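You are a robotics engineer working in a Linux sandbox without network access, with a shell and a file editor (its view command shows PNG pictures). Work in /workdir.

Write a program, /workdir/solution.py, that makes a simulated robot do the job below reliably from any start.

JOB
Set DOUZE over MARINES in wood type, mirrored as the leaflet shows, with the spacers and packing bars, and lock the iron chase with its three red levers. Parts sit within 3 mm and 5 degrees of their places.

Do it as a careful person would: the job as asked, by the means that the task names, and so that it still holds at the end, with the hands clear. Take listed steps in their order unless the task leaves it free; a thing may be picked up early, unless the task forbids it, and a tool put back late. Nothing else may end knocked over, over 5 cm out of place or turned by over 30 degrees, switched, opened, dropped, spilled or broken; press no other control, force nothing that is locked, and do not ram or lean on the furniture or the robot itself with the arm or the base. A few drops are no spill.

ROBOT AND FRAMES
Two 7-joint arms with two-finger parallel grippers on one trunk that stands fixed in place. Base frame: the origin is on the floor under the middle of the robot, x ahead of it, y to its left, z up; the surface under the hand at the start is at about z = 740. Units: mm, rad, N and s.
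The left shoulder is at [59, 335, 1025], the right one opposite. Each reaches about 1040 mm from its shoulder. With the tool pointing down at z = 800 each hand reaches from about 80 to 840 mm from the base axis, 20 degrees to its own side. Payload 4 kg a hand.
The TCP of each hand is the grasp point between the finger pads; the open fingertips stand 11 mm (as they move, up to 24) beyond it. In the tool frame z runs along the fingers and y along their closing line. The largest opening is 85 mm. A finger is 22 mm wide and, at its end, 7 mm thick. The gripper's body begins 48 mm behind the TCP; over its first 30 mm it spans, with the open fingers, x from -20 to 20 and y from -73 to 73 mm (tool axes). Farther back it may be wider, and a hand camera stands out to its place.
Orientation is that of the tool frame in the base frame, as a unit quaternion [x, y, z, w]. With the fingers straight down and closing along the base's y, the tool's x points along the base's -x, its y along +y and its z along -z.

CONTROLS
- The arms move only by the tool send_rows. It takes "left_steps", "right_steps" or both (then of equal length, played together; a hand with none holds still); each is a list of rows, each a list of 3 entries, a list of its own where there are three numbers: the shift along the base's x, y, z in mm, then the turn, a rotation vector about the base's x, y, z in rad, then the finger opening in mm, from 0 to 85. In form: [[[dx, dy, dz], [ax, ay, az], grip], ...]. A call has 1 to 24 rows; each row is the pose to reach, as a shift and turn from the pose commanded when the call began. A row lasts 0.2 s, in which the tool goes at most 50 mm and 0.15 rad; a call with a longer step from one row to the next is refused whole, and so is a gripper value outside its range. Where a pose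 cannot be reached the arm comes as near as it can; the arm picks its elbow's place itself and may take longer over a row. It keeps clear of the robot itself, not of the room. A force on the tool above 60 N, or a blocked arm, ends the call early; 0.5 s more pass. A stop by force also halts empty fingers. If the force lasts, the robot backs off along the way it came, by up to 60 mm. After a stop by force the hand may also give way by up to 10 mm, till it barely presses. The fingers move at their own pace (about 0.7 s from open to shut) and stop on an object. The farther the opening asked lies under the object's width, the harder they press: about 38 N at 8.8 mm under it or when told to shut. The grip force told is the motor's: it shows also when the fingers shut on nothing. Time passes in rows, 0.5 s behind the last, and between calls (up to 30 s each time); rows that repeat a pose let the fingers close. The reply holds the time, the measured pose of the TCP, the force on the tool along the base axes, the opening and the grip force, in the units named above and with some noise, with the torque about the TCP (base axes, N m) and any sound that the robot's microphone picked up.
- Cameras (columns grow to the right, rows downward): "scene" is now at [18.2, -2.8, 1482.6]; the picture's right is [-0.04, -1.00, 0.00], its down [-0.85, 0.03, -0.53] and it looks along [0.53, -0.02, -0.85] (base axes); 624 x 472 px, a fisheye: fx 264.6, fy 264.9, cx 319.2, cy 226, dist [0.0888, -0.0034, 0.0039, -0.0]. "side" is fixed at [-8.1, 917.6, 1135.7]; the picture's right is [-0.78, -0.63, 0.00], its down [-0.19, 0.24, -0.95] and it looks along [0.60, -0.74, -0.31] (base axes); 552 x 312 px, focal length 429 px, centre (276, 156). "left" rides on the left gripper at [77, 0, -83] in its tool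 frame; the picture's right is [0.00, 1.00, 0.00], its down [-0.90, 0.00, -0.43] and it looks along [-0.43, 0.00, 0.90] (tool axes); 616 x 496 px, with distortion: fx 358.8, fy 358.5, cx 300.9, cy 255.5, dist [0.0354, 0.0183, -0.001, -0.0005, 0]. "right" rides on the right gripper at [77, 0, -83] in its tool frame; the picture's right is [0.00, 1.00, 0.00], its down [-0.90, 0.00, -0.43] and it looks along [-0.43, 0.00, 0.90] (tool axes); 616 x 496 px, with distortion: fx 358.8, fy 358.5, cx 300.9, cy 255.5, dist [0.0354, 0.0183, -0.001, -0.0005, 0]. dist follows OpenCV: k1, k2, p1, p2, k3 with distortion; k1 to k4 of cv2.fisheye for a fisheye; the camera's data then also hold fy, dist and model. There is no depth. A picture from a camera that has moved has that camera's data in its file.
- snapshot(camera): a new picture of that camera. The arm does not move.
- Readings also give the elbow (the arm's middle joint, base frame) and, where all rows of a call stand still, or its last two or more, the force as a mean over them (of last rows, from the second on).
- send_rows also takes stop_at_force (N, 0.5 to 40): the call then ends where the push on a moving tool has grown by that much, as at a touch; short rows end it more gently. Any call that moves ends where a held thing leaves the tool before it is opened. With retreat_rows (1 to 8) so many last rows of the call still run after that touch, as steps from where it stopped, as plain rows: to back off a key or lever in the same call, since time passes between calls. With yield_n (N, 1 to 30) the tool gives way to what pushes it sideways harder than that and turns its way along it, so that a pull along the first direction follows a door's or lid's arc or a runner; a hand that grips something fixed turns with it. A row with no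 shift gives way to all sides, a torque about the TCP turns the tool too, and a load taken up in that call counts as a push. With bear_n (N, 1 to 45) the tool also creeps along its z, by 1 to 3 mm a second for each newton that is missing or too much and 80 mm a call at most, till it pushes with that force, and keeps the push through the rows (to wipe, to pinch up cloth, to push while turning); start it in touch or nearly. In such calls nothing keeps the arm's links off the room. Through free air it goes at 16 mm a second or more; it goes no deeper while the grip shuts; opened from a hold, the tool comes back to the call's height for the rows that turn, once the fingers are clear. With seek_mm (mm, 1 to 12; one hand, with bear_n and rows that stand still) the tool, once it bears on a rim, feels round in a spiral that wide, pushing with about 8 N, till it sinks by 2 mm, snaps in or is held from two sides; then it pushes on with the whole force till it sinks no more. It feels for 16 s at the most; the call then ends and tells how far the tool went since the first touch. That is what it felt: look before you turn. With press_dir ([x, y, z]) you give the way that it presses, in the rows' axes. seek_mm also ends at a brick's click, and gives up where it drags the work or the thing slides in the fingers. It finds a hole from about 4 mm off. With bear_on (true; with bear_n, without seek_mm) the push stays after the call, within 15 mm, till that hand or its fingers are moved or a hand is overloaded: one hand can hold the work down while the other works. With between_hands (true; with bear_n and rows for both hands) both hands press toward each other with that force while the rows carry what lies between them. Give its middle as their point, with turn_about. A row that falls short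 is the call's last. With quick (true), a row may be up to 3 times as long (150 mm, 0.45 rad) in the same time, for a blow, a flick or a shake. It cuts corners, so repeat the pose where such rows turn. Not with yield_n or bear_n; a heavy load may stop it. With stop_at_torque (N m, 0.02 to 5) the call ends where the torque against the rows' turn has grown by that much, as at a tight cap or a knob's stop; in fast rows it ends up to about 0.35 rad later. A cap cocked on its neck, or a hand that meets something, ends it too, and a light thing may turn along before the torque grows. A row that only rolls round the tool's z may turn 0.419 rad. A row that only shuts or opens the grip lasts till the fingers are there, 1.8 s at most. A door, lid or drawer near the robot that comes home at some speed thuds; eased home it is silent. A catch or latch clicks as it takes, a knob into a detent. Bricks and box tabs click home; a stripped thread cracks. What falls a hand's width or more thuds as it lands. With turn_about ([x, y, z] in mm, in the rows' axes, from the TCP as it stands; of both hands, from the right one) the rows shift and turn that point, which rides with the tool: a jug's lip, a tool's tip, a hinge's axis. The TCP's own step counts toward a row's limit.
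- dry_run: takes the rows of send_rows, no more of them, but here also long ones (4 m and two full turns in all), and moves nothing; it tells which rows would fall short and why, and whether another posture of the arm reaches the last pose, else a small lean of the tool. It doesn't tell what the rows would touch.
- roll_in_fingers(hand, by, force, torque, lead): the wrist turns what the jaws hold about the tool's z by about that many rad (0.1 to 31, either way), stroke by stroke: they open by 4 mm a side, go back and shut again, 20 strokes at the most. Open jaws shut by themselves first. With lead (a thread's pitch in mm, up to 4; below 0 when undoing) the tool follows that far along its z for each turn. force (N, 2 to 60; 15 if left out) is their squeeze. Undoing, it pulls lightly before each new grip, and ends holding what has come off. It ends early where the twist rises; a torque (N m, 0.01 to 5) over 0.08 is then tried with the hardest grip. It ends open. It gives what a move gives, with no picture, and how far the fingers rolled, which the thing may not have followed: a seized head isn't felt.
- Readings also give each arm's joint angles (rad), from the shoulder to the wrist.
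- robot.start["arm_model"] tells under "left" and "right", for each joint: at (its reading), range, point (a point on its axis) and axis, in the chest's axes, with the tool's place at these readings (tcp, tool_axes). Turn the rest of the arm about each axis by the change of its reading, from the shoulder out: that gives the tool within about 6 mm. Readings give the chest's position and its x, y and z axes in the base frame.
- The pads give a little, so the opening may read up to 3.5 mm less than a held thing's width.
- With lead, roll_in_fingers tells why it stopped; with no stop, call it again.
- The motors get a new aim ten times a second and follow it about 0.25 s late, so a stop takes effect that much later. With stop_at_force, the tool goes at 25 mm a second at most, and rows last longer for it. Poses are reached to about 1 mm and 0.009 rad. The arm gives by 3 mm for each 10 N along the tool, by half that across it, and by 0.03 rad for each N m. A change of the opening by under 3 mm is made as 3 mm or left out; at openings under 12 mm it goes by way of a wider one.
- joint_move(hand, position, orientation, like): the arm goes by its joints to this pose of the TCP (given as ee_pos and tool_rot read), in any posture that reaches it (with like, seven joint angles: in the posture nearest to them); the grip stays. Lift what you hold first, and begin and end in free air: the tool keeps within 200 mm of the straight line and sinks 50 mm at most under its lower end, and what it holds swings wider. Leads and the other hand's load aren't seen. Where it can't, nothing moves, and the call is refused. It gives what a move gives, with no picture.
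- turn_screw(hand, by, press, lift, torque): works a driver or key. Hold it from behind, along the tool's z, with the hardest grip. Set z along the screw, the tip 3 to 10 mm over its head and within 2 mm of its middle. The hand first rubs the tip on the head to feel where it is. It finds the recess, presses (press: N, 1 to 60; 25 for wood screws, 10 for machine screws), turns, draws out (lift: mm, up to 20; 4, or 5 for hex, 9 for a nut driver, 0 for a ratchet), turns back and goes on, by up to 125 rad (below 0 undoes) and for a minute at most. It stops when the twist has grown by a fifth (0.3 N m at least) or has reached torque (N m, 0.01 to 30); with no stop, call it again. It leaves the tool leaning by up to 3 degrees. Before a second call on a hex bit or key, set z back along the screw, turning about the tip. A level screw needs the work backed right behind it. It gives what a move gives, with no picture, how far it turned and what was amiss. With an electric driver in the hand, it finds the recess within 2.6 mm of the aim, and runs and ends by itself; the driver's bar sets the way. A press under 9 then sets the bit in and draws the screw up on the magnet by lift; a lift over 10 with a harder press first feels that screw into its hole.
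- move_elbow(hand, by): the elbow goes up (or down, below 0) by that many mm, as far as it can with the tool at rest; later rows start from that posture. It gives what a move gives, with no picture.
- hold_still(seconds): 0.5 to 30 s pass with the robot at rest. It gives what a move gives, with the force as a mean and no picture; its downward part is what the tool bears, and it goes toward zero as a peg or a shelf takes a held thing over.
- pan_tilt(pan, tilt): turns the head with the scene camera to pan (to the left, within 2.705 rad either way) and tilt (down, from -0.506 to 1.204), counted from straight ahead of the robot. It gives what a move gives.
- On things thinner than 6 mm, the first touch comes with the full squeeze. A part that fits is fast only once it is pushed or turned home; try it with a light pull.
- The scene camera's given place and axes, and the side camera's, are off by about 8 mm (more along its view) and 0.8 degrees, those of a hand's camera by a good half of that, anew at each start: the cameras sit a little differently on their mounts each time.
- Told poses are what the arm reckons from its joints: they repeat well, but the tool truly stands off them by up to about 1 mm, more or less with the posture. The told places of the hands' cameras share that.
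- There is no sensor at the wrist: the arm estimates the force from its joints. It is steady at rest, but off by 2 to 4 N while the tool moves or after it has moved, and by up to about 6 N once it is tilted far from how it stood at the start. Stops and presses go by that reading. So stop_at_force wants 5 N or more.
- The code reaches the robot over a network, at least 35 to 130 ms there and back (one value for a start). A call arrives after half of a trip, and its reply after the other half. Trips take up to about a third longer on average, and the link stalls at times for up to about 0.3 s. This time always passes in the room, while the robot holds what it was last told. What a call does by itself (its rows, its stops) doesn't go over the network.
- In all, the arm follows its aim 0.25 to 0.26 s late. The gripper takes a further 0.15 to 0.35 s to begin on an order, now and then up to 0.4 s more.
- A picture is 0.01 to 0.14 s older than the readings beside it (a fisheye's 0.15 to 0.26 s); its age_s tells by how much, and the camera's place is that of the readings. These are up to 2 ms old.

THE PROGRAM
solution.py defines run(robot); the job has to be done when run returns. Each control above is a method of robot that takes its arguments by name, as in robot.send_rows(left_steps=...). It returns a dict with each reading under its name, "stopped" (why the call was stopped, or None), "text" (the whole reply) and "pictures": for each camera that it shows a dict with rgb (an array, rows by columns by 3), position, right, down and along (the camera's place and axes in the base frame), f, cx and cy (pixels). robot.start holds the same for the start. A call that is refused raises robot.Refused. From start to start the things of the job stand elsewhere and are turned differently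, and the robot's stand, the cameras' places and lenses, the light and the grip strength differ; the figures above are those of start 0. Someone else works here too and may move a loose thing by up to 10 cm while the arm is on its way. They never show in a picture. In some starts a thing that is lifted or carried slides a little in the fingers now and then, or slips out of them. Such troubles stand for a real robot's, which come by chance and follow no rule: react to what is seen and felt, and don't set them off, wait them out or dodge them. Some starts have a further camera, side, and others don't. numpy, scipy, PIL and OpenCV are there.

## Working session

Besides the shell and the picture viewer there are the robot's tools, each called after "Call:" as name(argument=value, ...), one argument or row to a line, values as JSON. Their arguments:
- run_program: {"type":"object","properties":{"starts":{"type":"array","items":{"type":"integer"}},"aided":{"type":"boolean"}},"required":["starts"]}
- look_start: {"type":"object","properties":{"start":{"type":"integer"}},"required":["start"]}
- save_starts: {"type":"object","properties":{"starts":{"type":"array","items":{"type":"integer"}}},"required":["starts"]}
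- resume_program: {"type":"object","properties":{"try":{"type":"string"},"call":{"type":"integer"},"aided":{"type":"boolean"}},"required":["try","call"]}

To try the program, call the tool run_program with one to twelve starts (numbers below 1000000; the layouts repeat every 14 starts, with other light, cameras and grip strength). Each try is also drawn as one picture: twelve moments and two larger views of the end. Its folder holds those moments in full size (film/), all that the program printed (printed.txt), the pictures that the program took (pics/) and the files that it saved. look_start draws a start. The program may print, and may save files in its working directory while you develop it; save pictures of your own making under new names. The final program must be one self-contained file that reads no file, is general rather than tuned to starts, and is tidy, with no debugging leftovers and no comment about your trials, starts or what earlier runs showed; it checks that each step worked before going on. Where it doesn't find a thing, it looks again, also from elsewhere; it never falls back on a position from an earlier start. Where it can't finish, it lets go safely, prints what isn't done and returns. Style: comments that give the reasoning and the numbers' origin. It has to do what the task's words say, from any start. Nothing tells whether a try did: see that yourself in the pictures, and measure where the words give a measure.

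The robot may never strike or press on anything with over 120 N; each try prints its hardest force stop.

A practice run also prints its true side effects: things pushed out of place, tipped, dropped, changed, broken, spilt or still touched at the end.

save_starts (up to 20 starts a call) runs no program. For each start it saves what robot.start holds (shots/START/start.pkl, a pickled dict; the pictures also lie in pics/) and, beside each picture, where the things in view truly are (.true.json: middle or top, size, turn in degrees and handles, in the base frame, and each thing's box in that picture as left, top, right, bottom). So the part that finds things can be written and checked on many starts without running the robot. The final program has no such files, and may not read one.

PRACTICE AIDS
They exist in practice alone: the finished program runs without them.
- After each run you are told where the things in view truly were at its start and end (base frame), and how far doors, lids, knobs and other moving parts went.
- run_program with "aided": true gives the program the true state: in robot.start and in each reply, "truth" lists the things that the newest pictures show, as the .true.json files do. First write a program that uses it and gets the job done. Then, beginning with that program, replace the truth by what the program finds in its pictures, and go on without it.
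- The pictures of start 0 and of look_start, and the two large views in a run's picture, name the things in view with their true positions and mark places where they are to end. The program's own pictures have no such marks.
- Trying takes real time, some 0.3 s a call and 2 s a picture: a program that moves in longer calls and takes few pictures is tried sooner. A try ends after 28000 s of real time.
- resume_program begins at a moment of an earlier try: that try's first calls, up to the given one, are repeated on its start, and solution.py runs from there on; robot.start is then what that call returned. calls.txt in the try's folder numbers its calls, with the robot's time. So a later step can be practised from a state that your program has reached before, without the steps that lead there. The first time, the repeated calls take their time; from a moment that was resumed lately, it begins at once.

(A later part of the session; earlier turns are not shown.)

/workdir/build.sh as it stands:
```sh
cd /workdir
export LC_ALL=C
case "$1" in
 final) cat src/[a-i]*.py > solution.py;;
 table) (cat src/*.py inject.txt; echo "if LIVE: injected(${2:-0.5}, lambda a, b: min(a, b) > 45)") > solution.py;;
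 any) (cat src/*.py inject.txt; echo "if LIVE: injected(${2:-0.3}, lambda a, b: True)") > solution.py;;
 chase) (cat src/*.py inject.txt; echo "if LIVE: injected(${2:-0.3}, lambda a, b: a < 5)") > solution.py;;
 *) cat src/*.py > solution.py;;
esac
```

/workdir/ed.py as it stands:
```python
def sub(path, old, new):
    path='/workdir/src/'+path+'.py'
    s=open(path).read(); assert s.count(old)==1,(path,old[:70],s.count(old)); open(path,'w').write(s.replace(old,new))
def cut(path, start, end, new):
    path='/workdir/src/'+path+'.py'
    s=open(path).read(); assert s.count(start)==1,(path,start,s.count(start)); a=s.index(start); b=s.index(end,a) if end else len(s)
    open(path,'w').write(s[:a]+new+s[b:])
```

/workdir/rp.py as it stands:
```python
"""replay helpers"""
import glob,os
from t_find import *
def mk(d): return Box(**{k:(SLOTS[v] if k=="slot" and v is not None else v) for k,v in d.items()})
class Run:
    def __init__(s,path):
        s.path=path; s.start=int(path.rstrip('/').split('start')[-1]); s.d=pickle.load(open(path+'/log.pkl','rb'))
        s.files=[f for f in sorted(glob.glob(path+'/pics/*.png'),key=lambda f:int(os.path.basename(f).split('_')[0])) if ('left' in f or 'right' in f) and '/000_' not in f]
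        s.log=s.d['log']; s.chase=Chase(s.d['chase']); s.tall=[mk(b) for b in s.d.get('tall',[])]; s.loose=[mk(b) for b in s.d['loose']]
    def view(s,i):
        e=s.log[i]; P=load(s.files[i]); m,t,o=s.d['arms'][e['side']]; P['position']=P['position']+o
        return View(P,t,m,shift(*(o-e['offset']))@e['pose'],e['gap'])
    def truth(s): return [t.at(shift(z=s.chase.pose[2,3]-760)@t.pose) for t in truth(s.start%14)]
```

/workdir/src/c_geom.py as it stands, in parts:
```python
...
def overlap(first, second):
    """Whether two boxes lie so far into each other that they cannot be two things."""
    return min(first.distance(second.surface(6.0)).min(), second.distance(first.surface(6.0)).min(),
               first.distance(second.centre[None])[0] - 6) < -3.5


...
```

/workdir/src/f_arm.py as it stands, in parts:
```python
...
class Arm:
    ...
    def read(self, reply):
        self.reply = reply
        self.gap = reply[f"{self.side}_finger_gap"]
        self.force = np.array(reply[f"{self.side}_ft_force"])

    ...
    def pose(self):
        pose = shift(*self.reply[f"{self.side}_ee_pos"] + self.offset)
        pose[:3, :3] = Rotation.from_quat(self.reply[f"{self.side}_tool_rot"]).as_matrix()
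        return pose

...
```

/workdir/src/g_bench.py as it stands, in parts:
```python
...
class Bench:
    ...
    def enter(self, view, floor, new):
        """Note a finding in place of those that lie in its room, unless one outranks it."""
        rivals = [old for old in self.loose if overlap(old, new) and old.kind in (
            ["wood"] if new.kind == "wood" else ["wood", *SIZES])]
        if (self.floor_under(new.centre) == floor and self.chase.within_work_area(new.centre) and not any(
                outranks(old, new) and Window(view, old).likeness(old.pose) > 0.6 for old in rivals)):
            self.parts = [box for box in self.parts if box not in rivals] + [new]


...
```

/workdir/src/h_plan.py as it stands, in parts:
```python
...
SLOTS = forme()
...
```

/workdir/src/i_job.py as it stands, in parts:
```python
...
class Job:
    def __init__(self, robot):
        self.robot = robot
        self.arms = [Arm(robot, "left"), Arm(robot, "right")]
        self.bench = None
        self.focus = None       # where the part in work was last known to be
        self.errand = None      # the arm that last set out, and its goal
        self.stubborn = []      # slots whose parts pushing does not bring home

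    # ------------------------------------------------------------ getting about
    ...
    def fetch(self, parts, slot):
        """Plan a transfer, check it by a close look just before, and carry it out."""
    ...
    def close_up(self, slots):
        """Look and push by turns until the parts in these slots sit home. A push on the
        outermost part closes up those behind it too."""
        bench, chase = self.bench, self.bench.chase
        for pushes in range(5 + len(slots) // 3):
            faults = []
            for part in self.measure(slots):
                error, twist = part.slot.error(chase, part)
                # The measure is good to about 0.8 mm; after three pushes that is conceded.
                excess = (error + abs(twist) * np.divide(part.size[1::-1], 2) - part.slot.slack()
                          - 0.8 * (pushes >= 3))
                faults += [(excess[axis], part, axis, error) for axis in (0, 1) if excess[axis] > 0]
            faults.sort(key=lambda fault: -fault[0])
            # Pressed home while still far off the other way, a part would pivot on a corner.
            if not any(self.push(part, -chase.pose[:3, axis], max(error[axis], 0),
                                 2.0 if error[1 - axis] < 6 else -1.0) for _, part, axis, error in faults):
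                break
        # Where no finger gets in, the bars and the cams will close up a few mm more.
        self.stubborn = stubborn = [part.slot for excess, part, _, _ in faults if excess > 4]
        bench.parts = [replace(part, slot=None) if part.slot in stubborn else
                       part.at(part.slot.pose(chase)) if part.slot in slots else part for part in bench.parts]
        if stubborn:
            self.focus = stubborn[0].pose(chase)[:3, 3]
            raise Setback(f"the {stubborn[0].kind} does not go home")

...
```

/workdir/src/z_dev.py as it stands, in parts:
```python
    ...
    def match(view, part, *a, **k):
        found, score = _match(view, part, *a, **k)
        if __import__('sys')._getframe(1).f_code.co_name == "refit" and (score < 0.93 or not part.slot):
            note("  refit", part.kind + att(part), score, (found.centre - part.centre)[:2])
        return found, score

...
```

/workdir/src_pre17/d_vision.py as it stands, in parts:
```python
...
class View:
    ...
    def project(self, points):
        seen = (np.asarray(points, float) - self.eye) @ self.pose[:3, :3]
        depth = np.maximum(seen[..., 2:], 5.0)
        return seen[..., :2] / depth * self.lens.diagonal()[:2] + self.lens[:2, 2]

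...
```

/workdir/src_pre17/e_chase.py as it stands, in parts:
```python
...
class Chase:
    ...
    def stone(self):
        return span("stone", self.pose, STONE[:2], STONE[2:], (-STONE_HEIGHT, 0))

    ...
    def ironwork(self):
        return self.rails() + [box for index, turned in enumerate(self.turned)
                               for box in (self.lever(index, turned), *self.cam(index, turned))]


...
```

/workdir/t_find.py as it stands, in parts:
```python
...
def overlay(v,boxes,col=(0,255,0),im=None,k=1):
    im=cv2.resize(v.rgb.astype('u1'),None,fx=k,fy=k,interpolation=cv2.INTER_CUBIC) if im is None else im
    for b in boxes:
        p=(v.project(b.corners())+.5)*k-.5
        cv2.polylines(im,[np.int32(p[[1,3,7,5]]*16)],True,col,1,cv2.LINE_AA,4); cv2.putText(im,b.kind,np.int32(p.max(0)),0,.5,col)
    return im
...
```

```bash
cd /workdir; for s in 20 21 22 23; do echo "=== $s"; grep "SETBACK\|STUCK\|REPLY\|END\|HUNT\|search\|carry.*~" runs/017_start$s/notes.txt | cut -c1-200; done
```

```text
=== 20
SETBACK the fingers did not close on the spacer #26 c73
SETBACK INJECTED DROP at [ 648. -135.  826.] #31 c104
  carry D ~[ 0.  0. -1.][0. 0.] right to [ 460. -205.  757.]  ~[ 0. -1.  0.][-0.7  0.7] 2.18 42.0 [264.  -0. -35.] [40. -0. 55.] #34 c111
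  carry D ~[ 0. -1.  0.][-0.7  0.7] right to [ 368. -230.  751.]  2.82 42.0 [ 90.   0. -35.] [35.  0. 55.] #35 c123
SETBACK INJECTED DROP at [671. 148. 828.] #39 c157
  search O #40 c160
SETBACK INJECTED DROP at [609. -89. 828.] #47 c195
  carry U ~[0. 1. 0.][-0.6 -0.8] right to [ 529. -280.  757.]  ~[0. 1. 0.][-0.6 -0.8] 0.22 36.0 [143.   0.   0.] [132.   0.   0.] #50 c202
  carry U ~[ 0. -1.  0.][-0.6 -0.8] right to [ 460. -205.  751.]  2.43 40.0 [289.  -0. -35.] [33. -0. 55.] #51 c213
SETBACK INJECTED DROP at [609. -21. 828.] #56 c252
  search Z #57 c255
  HUNT Z [603. -65. 774.] -> [604.7 -55.8 783.5] [-0.64 -0.64 -0.43] gain 710.46 3 #67 c276
  carry Z ~[-0.6 -0.6 -0.4][-0.4  0.8] left to [ 529. -230.  757.]  ~[-0. -1. -0.][1.  0.2] 2.28 37.0 [219.  26. -19.] [147.  -0.  24.] #67 c276
  carry Z ~[0. 1. 0.][ 0.2 -1. ] right to [ 437. -205.  751.]  2.43 38.0 [247.  -0. -35.] [59.  0. 55.] #69 c293
  carry Z ~[ 0.  0. -1.][-0.  0.] right to [ 529. -230.  757.]  ~[-0. -1.  0.][-0.3  1. ] 2.18 38.0 [248.  -0. -35.] [59.  0. 55.] #70 c306
  carry Z ~[ 0. -1.  0.][-0.2  1. ] right to [ 437. -205.  751.]  3.47 38.0 [111.  -0. -35.] [30.  0. 55.] #71 c318
SETBACK INJECTED DROP at [589.   9. 829.] #81 c395
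  search strip #82 c398
SETBACK INJECTED DROP at [485.  -2. 828.] #93 c454
  carry A ~[ 0.  0. -1.][0. 0.] right to [ 414. -205.  757.]  ~[-0. -1. -0.][-0.7  0.8] 2.41 43.0 [300.  -0. -35.] [41.  0. 55.] #96 c463
  carry A ~[0. 1. 0.][-0.7  0.8] right to [ 506. -230.  751.]  2.86 43.0 [ 99.  -0. -35.] [40.  0. 55.] #97 c475
SETBACK INJECTED DROP at [515.   5. 831.] #107 c554
SETBACK INJECTED DROP at [537.  26. 829.] #114 c594
SETBACK the E is not where it was #117 c601
SETBACK the E is not where it was #120 c607
SETBACK the E is not where it was #123 c614
SETBACK INJECTED DROP at [568.  36. 828.] #135 c679
  search long bar #136 c682
  carry long bar ~[0. 1. 0.][1.  0.1] right handover [ 529. -280.  748.]  0.41 31.0 [101.   0.   0.] [16. 45. -0.] #141 c692
SETBACK the fingers did not close on the long bar #141 c701
  carry long bar ~[0. 1. 0.][1.  0.2] right handover [ 529. -280.  748.]  0.41 31.0 [95.  0.  0.] [16. 45. -0.] #145 c716
SETBACK the fingers did not close on the long bar #145 c725
  carry long bar ~[0. 1. 0.][1.  0.2] right handover [ 529. -280.  748.]  1.31 31.0 [97.  0.  0.] [16. 45. -0.] #149 c740
    REPLY stopped in row 1 (right hand): the held thing left the tool; the commanded pose is now the measured one | ['heard: thud'] #149 c748
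SETBACK the fingers did not close on the long bar #149 c749
SETBACK the long bar slipped out #149 c752
  search long bar #150 c755
  carry long bar ~[0. 1. 0.][0.7 0.7] right handover [ 414. -280.  748.]  0.69 31.0 [93.  0.  0.] [16. 45. -0.] #156 c768
SETBACK INJECTED DROP at [545. 100. 831.] #162 c818
END real 2397.01 cpu 622.32 #173 c882
=== 21
SETBACK INJECTED DROP at [ 581. -165.  827.] #34 c133
  carry U ~[-1.  0.  0.][0.8 0.6] right to [ 483. -280.  753.]  ~[-1.  0.  0.][0.2 1. ] 0.14 37.0 [67.  0.  0.] [16.  0.  0.] #37 c140
  carry U ~[-1.  0.  0.][-0.2 -1. ] right to [ 483. -380.  751.]  2.43 50.0 [260.  -0. -35.] [29.  0. 55.] #38 c151
SETBACK INJECTED DROP at [ 638. -147.  828.] #43 c194
  carry Z ~[-1.  0.  0.][1.  0.3] right to [ 506. -305.  752.]  ~[-1. -0.  0.][0.5 0.9] 0.12 37.0 [88.  0.  0.] [33.  0.  0.] #46 c201
  carry Z ~[-1.  0.  0.][-0.5 -0.9] right to [ 414. -305.  751.]  2.43 50.0 [278.  -0. -35.] [46. -0. 55.] #47 c213
SETBACK INJECTED DROP at [600.   8. 828.] #55 c276
SETBACK INJECTED DROP at [591. -50. 829.] #62 c319
  search strip #63 c322
  HUNT strip [622.  51. 775.] -> [630.8  -4.4 786.8] [0.02 1.   0.01] gain 889.64 3 #72 c341
  carry strip ~[0. 1. 0.][-1. -0.] right to [ 483. -355.  744.]  ~[0. 1. 0.][-1. -0.] 0.67 31.0 [296.   1.   1.] [261.  -0.  -0.] #72 c341
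SETBACK the fingers did not close on the strip #72 c349
  search strip #73 c352
  HUNT strip [622.  51. 775.] -> [629.5  -0.4 792.2] [-0.03  0.42  0.91] gain 891.96 3 #83 c373
SETBACK INJECTED DROP at [604. -15. 832.] #97 c477
  search I #98 c480
  carry I ~[-1.  0.  0.][ 0.7 -0.7] left to [414. 170. 747.]  ~[-1. -0.  0.][-0. -1.] 1.02 50.0 [157.  -0.  12.] [104.   0.  12.] #104 c493
  carry I ~[-1.  0.  0.][-0. -1.] left to [414. 270. 751.]  2.57 50.0 [135.  -0. -35.] [59.  0. 55.] #105 c503
SETBACK INJECTED DROP at [561. -21. 829.] #112 c557
  carry E ~[-1.  0.  0.][0.7 0.7] right to [ 460. -255.  751.]  ~[-1.  0.  0.][-1. -0.] 3.58 33.0 [ 83.   0. -12.] [269.   0. -12.] #115 c564
  carry E ~[-1.  0.  0.][-1. -0.] left to [ 460. -355.  751.]  3.25 50.0 [ 72.   0. -35.] [138.   0.  55.] #116 c577
SETBACK INJECTED DROP at [ 646. -158.  890.] #126 c647
  search long bar #127 c649
  carry long bar ~[0. 1. 0.][ 0.1 -1. ] right handover [ 437. -330.  748.]  0.34 31.0 [183.   0.   0.] [16. 45. -0.] #134 c667
SETBACK INJECTED DROP at [562.  74. 830.] #140 c719
  carry short bar ~[-1.  0.  0.][-0.1 -1. ] left to [529. 370. 748.]  3.52 85.0 [303.  -0.  45.] [238.   0. -45.] #143 c726
END real 2051.71 cpu 449.15 #152 c795
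=== 22
SETBACK INJECTED DROP at [ 721. -237.  827.] #27 c76
SETBACK INJECTED DROP at [ 727. -207.  828.] #32 c106
  carry D ~[-1.  0.  0.][-0.  1.] right to [ 514. -280.  753.]  ~[-1.  0.  0.][-0.7 -0.7] 0.15 50.0 [275.   0.   0.] [141.   0.   0.] #35 c113
  carry D ~[-1.  0.  0.][0.7 0.7] right to [ 468. -355.  751.]  3.59 50.0 [152.   0. -35.] [54. -0. 55.] #36 c126
SETBACK INJECTED DROP at [ 663. -118.  829.] #48 c218
  carry Z ~[ 0.  0. -1.][-0.  0.] right to [ 491. -130.  757.]  ~[0. 1. 0.][0.2 1. ] 2.47 38.0 [ 42.  -0. -35.] [94. -0. 55.] #51 c226
  carry Z ~[ 0. -1.  0.][0.2 1. ] right to [ 491. -230.  751.]  2.77 38.0 [143.  -0. -35.] [81. -0. 55.] #52 c238
  carry spacer ~[-1.  0.  0.][ 0.4 -0.9] right to [ 629. -430.  748.]  3.85 50.0 [ 85.   0. -35.] [124.  -0.  55.] #60 c295
SETBACK INJECTED DROP at [612.  58. 831.] #65 c334
  search strip #66 c337
SETBACK INJECTED DROP at [614.  59. 830.] #72 c373
SETBACK INJECTED DROP at [587. -57. 829.] #79 c416
  carry A ~[ 0.  0. -1.][-0.  0.] right to [445. -55. 754.]  ~[1. 0. 0.][-0.4  0.9] 2.36 50.0 [311.   0. -35.] [70.  0. 55.] #82 c424
  carry A ~[-1.  0.  0.][-0.4  0.9] right to [ 445. -155.  751.]  2.92 50.0 [122.   0. -35.] [58.  0. 55.] #83 c435
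SETBACK INJECTED DROP at [686.  73. 830.] #87 c470
SETBACK INJECTED DROP at [684. -55. 828.] #97 c531
SETBACK the N does not go home #102 c550
SETBACK the N does not go home #105 c556
SETBACK the N does not go home #108 c562
SETBACK the N does not go home #111 c568
SETBACK the N does not go home #114 c574
SETBACK the N does not go home #117 c580
SETBACK the N does not go home #120 c586
SETBACK the N does not go home #123 c592
STUCK the N cannot be brought home #124 c594
END real 1741.47 cpu 474.84 #124 c595
=== 23
SETBACK INJECTED DROP at [709. -84. 830.] #25 c70
SETBACK the fingers did not close on the spacer #27 c79
  search spacer #28 c82
SETBACK INJECTED DROP at [750.  35. 831.] #40 c154
  search U #41 c157
SETBACK the U is not where it was #50 c175
  search U #51 c177
SETBACK no hand can look at that spot #56 c188
SETBACK no hand can look at that spot #56 c188
  HUNT U [838. -16. 755.] -> [837.1 -13.9 759.6] [-0.02 -0.56 -0.83] gain 759.09 3 #61 c200
  carry U ~[-0.  -0.6 -0.8][0.4 0.4] right to [ 560. -155.  751.]  ~[ 0. -0. -1.][ 0. -0.] 2.78 43.0 [243. -34.  -1.] [156.   0.  -0.] #61 c200
  carry U ~[ 0.  0. -1.][-0.  0.] right to [ 514. -230.  758.]  ~[-0. -1. -0.][-0.7  0.7] 2.21 40.0 [230.   0. -35.] [38.  0. 55.] #63 c215
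  carry U ~[ 0. -1.  0.][-0.7  0.7] right to [ 468. -305.  751.]  2.75 40.0 [ 82.  -0. -35.] [30.  0. 55.] #64 c226
SETBACK INJECTED DROP at [715.  47. 832.] #69 c265
  search Z #70 c268
  HUNT Z [727.  46. 775.] -> [709.7 -39.1 786. ] [0.06 0.16 0.99] gain 441.53 3 #80 c289
SETBACK INJECTED DROP at [757.  52. 831.] #86 c339
SETBACK INJECTED DROP at [721.  69. 830.] #93 c379
  search spacer #94 c382
SETBACK INJECTED DROP at [710. 151. 829.] #102 c439
  search strip #103 c442
  carry strip ~[0. 1. 0.][ 0.5 -0.8] left to [445. 295. 744.]  ~[-0.  1.  0.][-1.   0.2] 0.96 31.0 [220.   0.  12.] [78.  0. 12.] #115 c466
  carry strip ~[0. 1. 0.][ 1.  -0.3] left handover [ 422. -155.  748.]  0.25 31.0 [255.   0.   0.] [ 16. -45.  -0.] #116 c477
SETBACK INJECTED DROP at [559.  19. 828.] #120 c524
SETBACK INJECTED DROP at [670. 220. 827.] #129 c578
  search R #130 c581
  carry R ~[ 0.  0. -1.][-0.  0.] left to [514. 295. 758.]  ~[ 0.  1. -0.][-0.6 -0.8] 2.18 41.0 [261.  -0. -35.] [35.  0. 55.] #133 c587
  carry R ~[0. 1. 0.][-0.6 -0.8] left to [468. 220. 751.]  2.68 41.0 [ 78.  -0. -35.] [41. -0. 55.] #134 c599
  carry E ~[-1.  0.  0.][ 0.4 -0.9] right to [ 629. -180.  751.]  ~[-1. -0.  0.][ 0.4 -0.9] 1.66 37.0 [175.   0.  24.] [166.   0.  24.] #145 c676
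  carry E ~[-1.  0.  0.][-0.4  0.9] right to [ 583. -255.  751.]  2.73 50.0 [ 98.   0. -35.] [50. -0. 55.] #146 c686
SETBACK the short bar is not where it was #161 c789
  carry short bar ~[-1.  0.  0.][-1.  -0.1] right to [ 629. -180.  748.]  3.49 85.0 [200.   0.  45.] [302.  -0. -45.] #164 c795
END real 1996.24 cpu 405.13 #173 c860
```

```bash
cd /workdir; sed -n '/#97 c531/,$p' runs/017_start22/notes.txt | cut -c1-330 | head -40; echo; sed -n '/#135 c679/,/#157/p' runs/017_start20/notes.txt | cut -c1-250; echo;  sed -n '/#114 c594/,/#128/p' runs/017_start20/notes.txt | cut -c1-250
```

```text
SETBACK INJECTED DROP at [684. -55. 828.] #97 c531
  inspect [684. -55.] True #98 c534
N 682.2 -62.5 91 @266 #98 c534
  off I -0.7 2.6 0.0 | R -0.3 0.8 0.6 | A -0.9 0.7 0.1 | M -1.2 1.1 0.4 | strip -0.1 0.3 0.0 | space 1.0 0.8 0.2 | E 0.4 0.3 -0.3 | Z 0.2 0.3 -0.2 | U 0.1 0.3 0.3 | O -0.8 0.3 -0.7 | D -0.9 0.2 0.6 | space -0.6 0.7 0.5 #99 c536
  push True I [1. 0.] 2.58 #99 c540
  refit spacer 0.93 [-0.37 -0.6 ] #100 c542
  refit spacer 0.93 [-0.28 -0.  ] #100 c542
  off I -0.7 0.3 0.3 | R -0.6 0.3 0.6 | A -1.1 0.2 0.1 | M -1.3 0.5 0.3 | strip -0.3 0.1 0.0 | space 0.4 1.2 -0.6 | E 0.2 -0.0 0.6 | Z 0.1 0.0 -0.0 | U -0.2 0.2 0.2 | O -1.1 0.2 -1.3 | D -1.1 0.2 0.4 | space -0.6 1.0 0.4 #100 c542
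== 12 N 1442.8 #100 c542
  off N 13.1 9.3 0.3 #101 c544
  push True N [ 0. -1.] 13.13 #101 c548
  off N 0.9 8.6 0.7 #102 c550
  push False N [1. 0.] 8.55 #102 c550
SETBACK the N does not go home #102 c550
  inspect [691. -76.] True #103 c552
N 682.8 -75.0 91 @191 #103 c552
  off I -0.1 0.5 0.3 | R -0.1 0.6 0.6 | A -0.7 0.5 -0.1 | M -1.0 0.8 0.4 | strip 0.3 0.0 -0.0 | space 1.3 0.8 -0.2 | E 0.8 0.1 -0.9 | Z 0.5 0.1 0.2 | U 0.4 0.1 0.2 | O -0.6 0.2 -0.8 | D -0.6 0.1 0.1 | space -0.4 0.7 0.3 #104 c554
== 12 N 1473.2 #104 c554
  off N 1.3 8.9 0.3 #105 c556
  push False N [1. 0.] 8.87 #105 c556
SETBACK the N does not go home #105 c556
  inspect [691. -76.] True #106 c558
N 682.5 -74.6 90 @190 #106 c558
  refit spacer 0.92 [-0.83 -0.34] #107 c560
  off I -0.2 0.5 0.3 | R -0.2 0.4 0.6 | A -0.8 0.5 -0.0 | M -1.0 0.8 0.1 | strip 0.1 -0.0 0.1 | space 0.9 1.1 0.2 | E 0.4 0.1 0.3 | Z 0.3 0.1 0.4 | U 0.2 0.2 0.0 | O -0.7 0.2 -0.7 | D -0.7 0.1 0.5 | space -0.3 0.8 0.3 #107 c560
== 12 N 1499.5 #107 c560
  off N 1.3 9.0 0.4 #108 c562
  push False N [1. 0.] 9.04 #108 c562
SETBACK the N does not go home #108 c562
  inspect [691. -76.] True #109 c564
N 682.3 -74.6 90 @190 #109 c564
  off I -0.0 0.5 0.2 | R 0.0 0.4 0.7 | A -0.4 0.5 -0.4 | M -0.7 0.7 0.6 | strip 0.5 0.0 0.1 | space 1.3 0.8 0.5 | E 0.9 0.1 0.2 | Z 0.7 0.2 0.3 | U 0.5 0.2 0.5 | O -0.4 0.2 -0.6 | D -0.3 0.2 0.7 | space 0.0 0.8 0.2 #110 c566
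== 12 N 1527.3 #110 c566
  off N 1.5 8.9 0.2 #111 c568
  push False N [1. 0.] 8.86 #111 c568
SETBACK the N does not go home #111 c568
  inspect [691. -76.] True #112 c570
N 682.5 -74.4 90 @191 #112 c570
  off I -0.4 0.4 -0.4 | R -0.4 0.4 0.4 | A -0.9 0.4 -0.1 | M -1.2 0.8 0.3 | strip -0.1 0.2 -0.1 | space 0.9 0.7 -0.1 | E 0.4 -0.0 -0.1 | Z 0.3 0.1 0.2 | U 0.1 0.2 0.3 | O -0.8 0.2 -0.3 | D -0.8 0.1 1.9 | space -0.6 0.6 0.7 #113 c572
== 12 N 1552.5 #113 c572

SETBACK INJECTED DROP at [568.  36. 828.] #135 c679
  inspect [554. -48.] True #136 c682
wood 555.9 -127.3 91 @inf #136 c682
  search long bar #136 c682
  inspect [554. -48.] True #137 c684
wood 557.2 -127.3 93 @inf #137 c684
  inspect [ 557. -127.] True #138 c686
long bar 555.0 -123.4 97 ~[0. 1. 0.][1.  0.1] @284 #138 c686
long bar 555.0 -123.4 97 ~[0. 1. 0.][1.  0.1] @284 #138 c686
  refit spacer 0.9 [-1.38  1.2 ] #139 c688
  off S 1.0 0.6 0.8 | E 0.3 0.9 0.2 | N -0.2 3.1 0.4 | I -0.1 1.4 0.1 | R 0.0 0.8 0.3 | A -0.4 0.9 0.1 | M -0.6 1.1 0.5 | strip 0.6 0.3 -0.5 | space 1.2 1.4 -0.3 | E 0.6 0.3 -0.2 | Z 0.6 0.4 -0.0 | U 0.5 0.6 0.8 | O -0.4 0.5 0.2 | D -0.3 0.4 1.4 | sp
  push False N [1. 0.] 3.1 #139 c688
== 15 long bar 1930.7 #139 c688
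  refit long bar ~[0. 1. 0.][1.  0.1] 0.92 [0.16 0.43] #141 c692
  carry long bar ~[0. 1. 0.][1.  0.1] right handover [ 529. -280.  748.]  0.41 31.0 [101.   0.   0.] [16. 45. -0.] #141 c692
  gripped right 17 17.2 [0.22 0.02 0.  ] [ 0.  -0.1  1.1] #141 c696
SETBACK the fingers did not close on the long bar #141 c701
  landed False [1.02 0.02 0.8 ] [-1.3 -0.7  4.7] 17.2 #141 c705
  inspect [ 555. -122.] True #142 c710
long bar 555.2 -122.2 97 ~[0. 1. 0.][1.  0.1] @231 #142 c710
  off S 0.7 -0.5 0.4 | E 0.0 -0.2 0.3 | N -0.5 1.8 0.1 | I -0.4 0.3 0.1 | R -0.3 -0.2 0.5 | A -0.7 -0.2 0.2 | M -1.0 -0.0 0.4 | strip 0.3 -0.7 -0.4 | space 0.6 -0.3 -0.4 | E 0.4 -0.8 0.6 | Z 0.3 -0.9 0.4 | U 0.1 -0.8 0.2 | O -0.8 -0.8 -0.1 | D -0.9 -
== 15 long bar 1998.1 #143 c712
  refit long bar ~[0. 1. 0.][1.  0.2] 0.94 [-0.56  2.8 ] #145 c716
  carry long bar ~[0. 1. 0.][1.  0.2] right handover [ 529. -280.  748.]  0.41 31.0 [95.  0.  0.] [16. 45. -0.] #145 c716
  gripped right 17 17.2 [-0.25 -0.22 -0.3 ] [-0.6 -0.4  1.6] #145 c720
SETBACK the fingers did not close on the long bar #145 c725
  landed False [-0.05 -0.02  0.7 ] [-1.1  0.4  3. ] 17.2 #145 c729
  inspect [ 553. -121.] True #146 c734
long bar 553.0 -121.1 104 ~[0. 1. 0.][1.  0.2] @232 | wood 560.6 -72.4 97 @225 #146 c734
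  off S 0.8 -0.2 -0.1 | E 0.1 0.1 0.8 | N -0.3 1.9 0.1 | I -0.3 0.7 -0.1 | R -0.1 -0.0 0.3 | A -0.3 0.0 0.3 | M -0.7 0.2 0.5 | strip 0.4 -0.2 -0.2 | space 0.8 0.2 -0.3 | E 0.5 -0.4 -0.1 | Z 0.4 -0.6 0.7 | U 0.3 -0.5 0.5 | O -0.5 -0.5 0.5 | D -0.6 -0.
== 15 long bar 2056.9 #147 c736
  refit long bar ~[0. 1. 0.][1.  0.2] 0.95 [-0.56 -0.53] #149 c740
  carry long bar ~[0. 1. 0.][1.  0.2] right handover [ 529. -280.  748.]  1.31 31.0 [97.  0.  0.] [16. 45. -0.] #149 c740
  gripped right 17 17.2 [ 0.35 -1.44  0.1 ] [-0.3  0.8  0. ] #149 c744
    REPLY stopped in row 1 (right hand): the held thing left the tool; the commanded pose is now the measured one | ['heard: thud'] #149 c748
SETBACK the fingers did not close on the long bar #149 c749
SETBACK the long bar slipped out #149 c752
  inspect [409.  16.] True #150 c755
wood 560.6 -72.4 97 @225 | wood 361.7 -23.6 138 @inf #150 c755
  search long bar #150 c755
  inspect [409.  16.] True #151 c757
wood 560.6 -72.4 97 @225 | wood 361.4 -23.7 138 @inf #151 c757
  inspect [409.  16.] True #152 c759
wood 560.6 -72.4 97 @225 | wood 360.3 -22.6 138 @inf #152 c759
  inspect [561. -72.] True #153 c761
wood 411.5 -67.5 137 @inf #153 c761
  inspect [412. -68.] True #154 c763
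long bar 360.4 -23.3 138 ~[0. 1. 0.][0.7 0.7] @328 #154 c763
long bar 360.4 -23.3 138 ~[0. 1. 0.][0.7 0.7] @328 #154 c763
  refit spacer 0.9 [-0.99  1.63] #155 c765
  off S 1.3 0.2 1.0 | E 0.6 0.7 0.1 | N 0.2 2.6 0.1 | I 0.2 1.0 0.5 | R 0.4 0.4 -0.1 | A 0.1 0.5 -0.2 | M -0.1 0.7 0.9 | strip 1.0 0.1 -0.3 | space 1.6 1.0 -0.8 | E 1.0 0.0 0.0 | Z 0.9 0.1 -0.2 | U 0.9 0.1 1.2 | O 0.1 0.1 0.2 | D 0.2 0.1 1.0 | space 
  push False N [1. 0.] 2.59 #155 c765
== 15 long bar 2122.0 #155 c765
  refit long bar ~[0. 1. 0.][0.7 0.7] 0.98 [-0.05  0.01] #156 c768
  carry long bar ~[0. 1. 0.][0.7 0.7] right handover [ 414. -280.  748.]  0.69 31.0 [93.  0.  0.] [16. 45. -0.] #156 c768
  gripped right 17 16.8 [-0.31 -0.35  0.7 ] [1.  0.3 0.7] #156 c773
  gripped left 12 12.0 [ 0.3   0.02 -0.12] [-2.7  0.2 -0.7] #156 c777
  landed False [0.05 0.23 1.12] [-0.5 -1.6  4.1] 12.0 #156 c783
== 15 long bar 2188.3 #156 c785
  refit long bar 0.98 [ 0.06 -0.15] #158 c791
  carry long bar right to [565.  17. 768.]  0.89 26.0 [44.  0.  0.] [310.   0.   0.] #158 c791
  gripped right 12 12.0 [0.2  0.02 0.  ] [ 0.2 -1.8  2.7] #158 c795
  landed False [-0.14  0.38  0.  ] [-0.2  0.4  3.2] 12.0 #158 c799
== 15 long bar 2228.8 #158 c801
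  off long  22.0 2.4 0.4 #159 c803
  push True long bar [ 0. -1.] 22.05 #159 c807
  off long  0.6 2.2 0.4 #160 c809
  refit spacer 0.91 [-0.76  1.3 ] #161 c811
  off long  0.5 2.3 0.3 | S 1.1 0.2 0.6 | E 0.4 0.5 1.1 | N -0.0 0.8 0.6 | I 0.2 0.6 0.4 | R 0.2 0.4 0.2 | A -0.2 0.4 -0.1 | M -0.4 0.5 0.6 | strip 0.6 0.4 -0.5 | space 1.3 0.8 -0.6 | E 0.8 -0.1 -0.2 | Z 0.7 0.1 -0.3 | U 0.6 0.1 0.6 | O -0.2 0.0 -0.1
== 16 short bar 2250.2 #161 c811
  refit short bar 0.99 [-0.02 -0.01] #162 c814
  carry short bar left to [581.  94. 768.]  1.25 26.0 [147.  -0.  10.] [209.   0.  10.] #162 c814
  gripped left 12 12.0 [ 0.23 -0.51 -0.19] [-2.3 -3.   0.9] #162 c817
SETBACK INJECTED DROP at [545. 100. 831.] #162 c818
  inspect [584. 100.] True #163 c821
short bar 618.6 224.6 115 @322 #163 c821
  refit spacer 0.9 [-1.    1.13] #164 c823
  off long  0.1 2.2 0.1 | S 1.0 0.2 0.0 | E 0.2 0.6 0.1 | N -0.1 1.1 0.1 | I -0.0 1.0 0.4 | R 0.0 0.4 0.5 | A -0.4 0.4 0.1 | M -0.7 0.4 0.4 | strip 0.3 0.2 0.1 | space 1.1 1.0 -2.1 | E 0.6 -0.1 -0.6 | Z 0.5 0.0 0.2 | U 0.4 0.1 0.2 | O -0.4 -0.0 -0.4 
== 16 short bar 2284.4 #164 c823
  refit short bar 1.0 [0.18 0.05] #165 c825
  carry short bar left to [581.  94. 768.]  0.61 26.0 [214.   0.   0.] [26.  0.  0.] #165 c825
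  gripped left 12 12.0 [ 0.03 -0.13  0.05] [-0.4 -1.  -0.9] #165 c828
  landed False [0.24 0.01 0.1 ] [-0.7  0.1  2.3] 12.0 #165 c832
== 16 short bar 2312.4 #165 c834
  off short 3.3 34.0 -0.3 #166 c836
  push True short bar [1. 0.] 33.97 #166 c840
  off short 3.2 -0.0 -0.0 #167 c842
  refit spacer 0.86 [0.26 4.85] #168 c844
  off short 3.2 0.3 -0.0 | long  0.0 1.9 0.2 | S 0.6 -0.4 0.1 | E 0.0 -0.1 0.5 | N -0.3 0.3 0.2 | I -0.2 0.3 0.4 | R -0.1 -0.1 0.5 | A -0.4 -0.2 0.1 | M -0.8 -0.0 0.3 | strip -0.1 -1.4 0.7 | space 0.0 0.0 0.0 | E 0.3 -0.6 0.7 | Z 0.3 -0.6 0.2 | U 0.3
  levers [1.87 0.76 1.01] #169 c847
  lever left [ 5.2  1.5 -1.4] None #169 c851
  lever left [ 5.2  3.2 -0.2] None #169 c852
  lever left [2.9 5.3 0.7] None #169 c853
  lever left [6. 7. 0.] None #169 c854
  lever left [-0.4 -1.7 -0.5] None #169 c855
  levers [116.56   0.27   0.84] #170 c857
  lever right [-5.9  4.6  1.4] None #170 c862
  lever right [-6.   5.4  0.2] None #170 c863
  lever right [-7.1  3.   0.2] None #170 c864
  lever right [-10.5   5.5   2.5] None #170 c865
  lever right [-0.3  0.1 -0.1] None #170 c866
  levers [117.15 117.34   1.22] #171 c869
  lever left [-6.6  6.6  1.2] None #171 c873
  lever left [-6.4  4.6  0.4] None #171 c874
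  lever left [-8.7  5.9  0.8] None #171 c875
  lever left [-12.7   9.3   4.7] None #171 c876
  lever left [-0.3 -3.2 -1. ] None #171 c877
  levers [116.57 117.16 118.75] #172 c879
  refit spacer 0.67 [-0.67  6.59] #173 c881
  off short 2.1 0.7 1.0 | long  0.4 0.7 0.1 | S 0.8 0.4 0.9 | E 0.2 0.8 0.5 | N -0.1 1.3 0.2 | I -0.1 1.4 0.6 | R -0.0 0.8 0.0 | A -0.4 0.7 -0.0 | M -0.7 0.5 0.3 | strip -0.2 0.7 0.1 | space 0.0 0.0 0.0 | E 0.5 0.2 -0.6 | Z 0.3 0.3 -0.4 | U 0.3 0.4 1
END real 2397.01 cpu 622.32 #173 c882

SETBACK INJECTED DROP at [537.  26. 829.] #114 c594
  inspect [536.  26.] True #115 c597
E 516.4 5.0 54 @259 #115 c597
  off N -0.5 2.1 0.2 | I -0.2 0.6 -0.1 | R -0.1 0.1 0.2 | A -0.5 0.1 0.4 | M -0.8 0.3 0.4 | strip 0.6 -0.0 -0.0 | space 0.7 0.6 -0.7 | E 0.4 -0.3 0.5 | Z 0.3 -0.4 0.6 | U 0.2 -0.3 0.7 | O -0.6 -0.3 0.4 | D -0.7 -0.5 0.6 | space -0.4 0.1 0.4 #116 c599
  push False N [1. 0.] 2.07 #116 c599
== 13 E 1663.8 #116 c599
  refit E 0.83 [-5.84 -1.13] #117 c601
SETBACK the E is not where it was #117 c601
  inspect [516.   5.] True #118 c603
E 512.5 5.6 53 @260 #118 c603
  refit spacer 0.88 [-1.53  1.27] #119 c605
  off N -0.1 3.0 0.2 | I 0.0 1.3 0.1 | R 0.2 0.8 0.6 | A -0.3 0.9 0.0 | M -0.5 0.9 1.0 | strip 1.0 0.8 -0.2 | space 0.0 0.0 0.0 | E 0.7 0.4 -0.4 | Z 0.6 0.5 -0.1 | U 0.6 0.6 0.6 | O -0.2 0.4 -0.1 | D -0.1 0.3 0.8 | space 0.0 0.6 0.1 #119 c605
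  push False N [1. 0.] 3.01 #119 c605
== 13 E 1698.3 #119 c605
  refit E 0.84 [-1.55 -1.66] #120 c607
SETBACK the E is not where it was #120 c607
  inspect [512.   6.] True #121 c609
E 512.7 5.6 54 @258 #121 c609
  refit spacer 0.87 [-2.06  1.82] #122 c611
  off N 0.4 3.5 0.4 | I 0.4 1.7 1.5 | R 0.5 1.1 0.0 | A 0.2 1.3 -0.5 | M -0.0 1.4 0.3 | strip 1.6 0.2 0.9 | space 1.8 2.1 -0.4 | E 1.2 0.9 -0.5 | Z 1.2 1.0 -0.1 | U 0.9 0.9 1.4 | O 0.2 0.8 0.1 | D 0.3 0.7 -0.4 | space 0.5 1.0 0.1 #122 c611
  push False N [1. 0.] 3.53 #122 c611
  push False spacer [1. 0.] 2.06 #122 c611
== 13 E 1732.8 #122 c611
  refit E 0.86 [5.49 8.1 ] #123 c614
SETBACK the E is not where it was #123 c614
  inspect [513.   6.] True #124 c616
E 516.8 11.8 55 @262 #124 c616
  off N -0.4 1.7 0.1 | I -0.0 0.4 0.2 | R 0.0 -0.1 0.4 | A -0.3 0.1 0.2 | M -0.6 0.2 0.2 | strip 0.4 -1.6 1.0 | space 0.5 0.2 -0.2 | E 0.4 -0.5 0.3 | Z 0.4 -0.6 0.3 | U 0.3 -0.6 0.4 | O -0.4 -0.6 0.1 | D -0.6 -0.7 0.4 | space -0.4 -0.0 -0.0 #125 c618
== 13 E 1763.3 #125 c618
  refit E 0.86 [1.28 1.26] #126 c620
  carry E left to [414. 220. 751.]  0.53 50.0 [89.  0.  0.] [72.  0.  0.] #126 c620
  gripped left 36 35.7 [ 0.12 -0.35  0.36] [-0.9 -0.7  0.7] #126 c623
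  landed False [ 0.31 -0.21 -1.3 ] [ 0.7  0.3 -0.4] 35.7 #126 c625
== 13 E 1788.2 #126 c627
  refit E 0.96 [-0.  0.] #127 c630
  carry E left to [584.  71. 771.]  0.47 36.0 [163.   0.   0.] [206.   0.   0.] #127 c630
  gripped left 22 22.9 [ 0.21  0.03 -0.03] [ 0.9 -1.   0.4] #127 c633
  landed False [-0.31 -0.14  0.1 ] [ 0.5 -0.8  3.1] 22.5 #127 c635
== 13 E 1813.3 #127 c639
  refit E 0.91 [0.2  0.48] #128 c641
```

View /workdir/runs/017_start23/film.png

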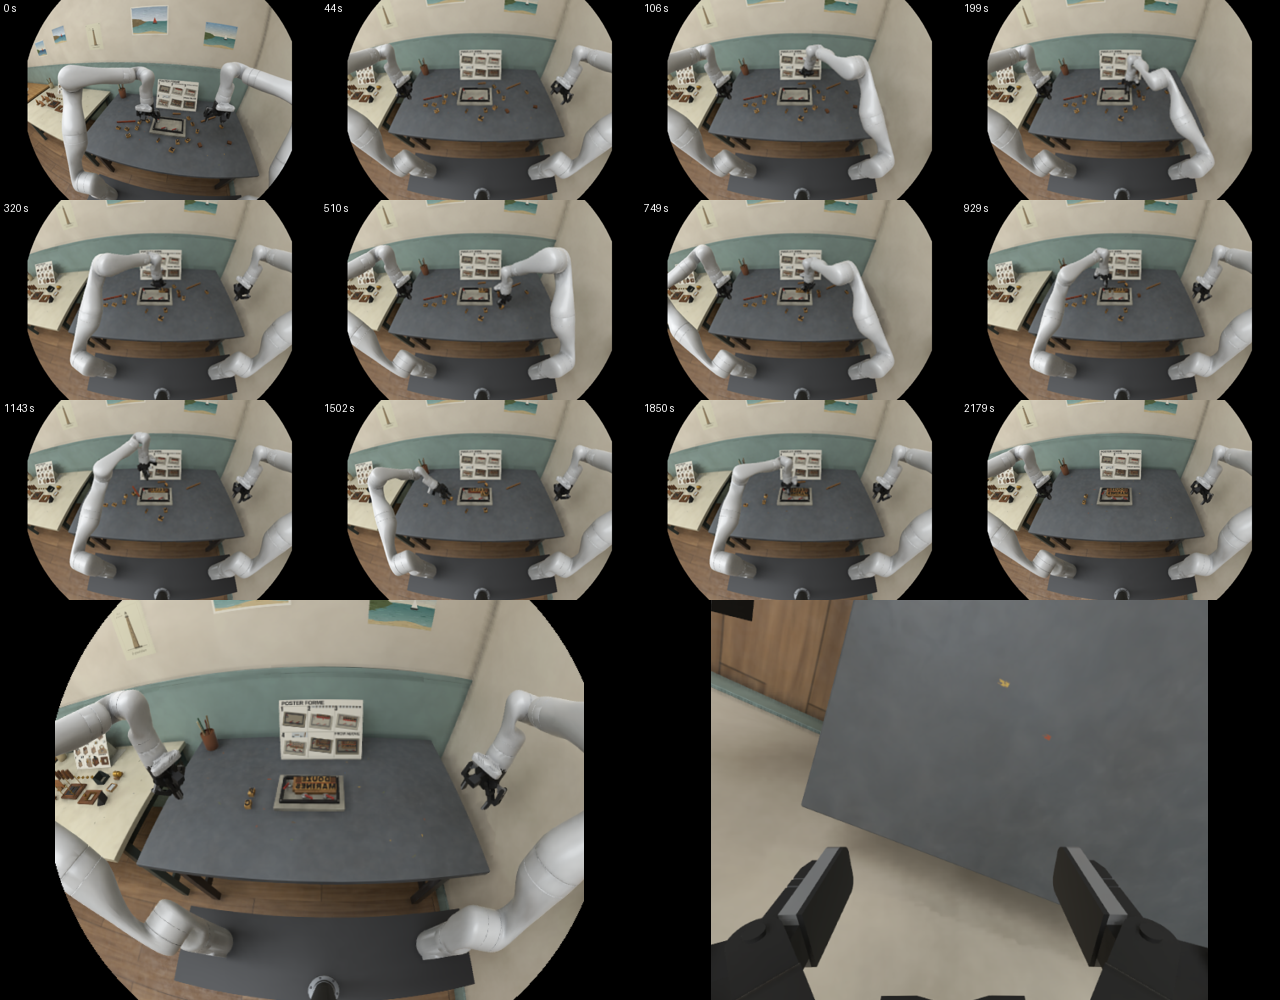

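```bash
cd /workdir; export OMP_NUM_THREADS=1; python - <<'E'
from ed import *
sub('i_job','''        self.stubborn = stubborn = [part.slot for excess, part, _, _ in faults if excess > 4]
''','''        stubborn = [part.slot for excess, part, _, _ in faults if excess > 4]
        self.stubborn.update(stubborn)
''')
sub('i_job','''        self.stubborn = []      # slots whose parts pushing does not bring home''','''        self.stubborn = set()   # slots whose parts pushing does not bring home''')
sub('i_job','''        self.stubborn = []
        return self.fetch(parts, slot)''','''        self.stubborn.discard(slot)
        return self.fetch(parts, slot)''')
sub('g_bench','''        """Note a finding in place of those that lie in its room, unless one outranks it."""
''','''        """Note a finding in place of those that lie in its room, unless one outranks it."""
        if any(overlap(box, new) for box in (self.chase.stone(), *self.chase.ironwork())):
            new = replace(new, kind="wood")     # it must lie on top, so its pose is not known
''')
E
sh build.sh; cat > t_tmp.py <<'E'
from rp import *
r=Run('runs/017_start20'); ims=[]
for i in (168,173,139,155):
    v=r.view(i); P=[mk(b) for b in r.log[i]['parts']]
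    im=overlay(v,[p for p in P if p.kind=='spacer'],k=2); c=v.project(SLOTS[3].pose(r.chase)[:3,3]+[-20,0,0])*2
    ims.append(cv2.getRectSubPix(im,(760,520),tuple(map(float,c))))
Image.fromarray(np.vstack([np.hstack(ims[:2]),np.hstack(ims[2:])])).save('v/a.png')
E
python t_tmp.py
```

```text
(no output)
```

View /workdir/v/a.png

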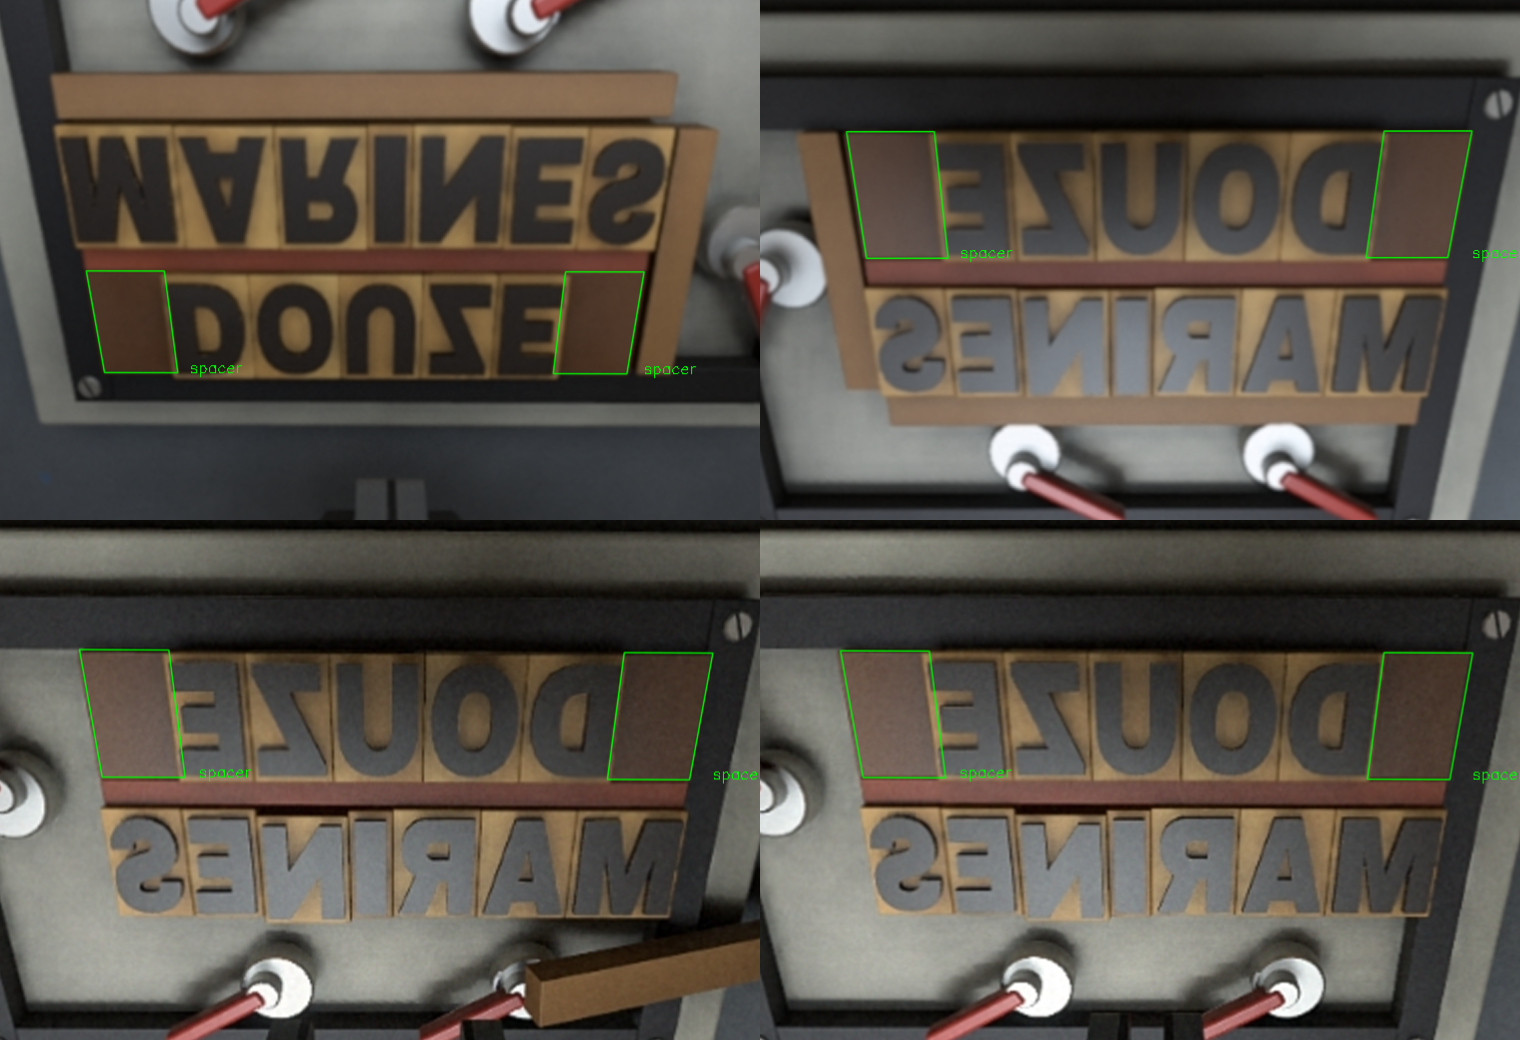

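```bash
cd /workdir; export OMP_NUM_THREADS=1; cat > t_tmp.py <<'E'
from rp import *
import re
for p in sorted(glob.glob('runs/01[567]_*')):
    L=open(p+'/notes.txt').read().splitlines(); idx=[]
    for l in L:
        m=re.match(r'  refit (\w+|\w+ bar) ([\d.]+) \[\s*(\S+)\s+(\S+?)\s*\] #(\d+)',l)
        if m and float(m[2])<0.93 and np.hypot(float(m[3]),float(m[4]))>2.2:
            i=int(m[5])
            if any(x.startswith('  off') and f'#{i} ' in x and '|' in x for x in L): idx.append((i,m[1],m[2],m[3],m[4],[x for x in L if x.startswith('  off') and f'#{i} ' in x][0]))
    for i,k,s,dx,dy,off in idx:
        print(p[5:],i,k,s,dx,dy,[o for o in off.split('|') if k[:5] in o])
E
python t_tmp.py
```

```text
015_start8 112 strip 0.82 1.54 2.09 [' strip 2.1 -1.5 -0.7 ']
015_start8 123 strip 0.76 2.13 0.94 [' strip 0.0 0.0 0.0 ']
015_start9 88 spacer 0.88 -0.24 3.78 [' space 0.0 0.0 0.0 ', ' space -0.3 0.2 0.5 #88 c489']
015_start9 93 spacer 0.87 -0.07 3.53 [' space 0.0 0.0 0.0 ', ' space -0.4 0.2 0.0 #93 c525']
016_start2 72 spacer 0.88 -1.99 1.4 [' space 0.0 0.0 0.0 ', ' space -0.6 1.0 -0.3 #72 c320']
016_start3 127 strip 0.88 2.79 0.47 [' strip 0.0 0.0 0.0 ']
016_start3 132 spacer 0.71 -0.51 3.83 [' space 0.0 0.0 0.0 ', ' space -0.5 0.8 0.2 #132 c705']
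016_start4 120 spacer 0.89 0.34 4.66 [' space 0.0 0.0 0.0 ', ' space -0.3 -0.3 0.0 #120 c645']
016_start4 125 spacer 0.88 0.24 4.97 [' space 0.0 0.0 0.0 ', ' space -0.2 -0.0 0.0 #125 c681']
016_start6 65 spacer 0.85 -1.76 1.51 [' space 0.0 0.0 0.0 ', ' space -0.9 0.7 -0.1 #65 c300']
016_start6 101 strip 0.88 2.76 0.26 [' strip 0.0 0.0 0.0 ']
016_start6 105 spacer 0.82 -0.47 5.09 [' space 0.0 0.0 0.0 ', ' space -0.6 0.2 0.1 #105 c539']
016_start6 110 spacer 0.69 -0.68 5.92 [' space 0.0 0.0 0.0 ', ' space -0.7 0.3 0.5 #110 c574']
017_start20 109 spacer 0.89 -1.4 2.24 [' space 2.2 1.4 -1.0 ', ' space 0.0 0.8 0.2 #109 c559']
017_start20 122 spacer 0.87 -2.06 1.82 [' space 1.8 2.1 -0.4 ', ' space 0.5 1.0 0.1 #122 c611']
017_start20 168 spacer 0.86 0.26 4.85 [' space 0.0 0.0 0.0 ', ' space -0.5 -0.3 0.2 #168 c844']
017_start20 173 spacer 0.67 -0.67 6.59 [' space 0.0 0.0 0.0 ', ' space -0.4 0.5 -0.0 #173 c881']
017_start21 152 spacer 0.8 -0.56 3.45 [' space -0.0 0.0 0.0 ', ' space -0.3 0.7 0.4 #152 c794']
```

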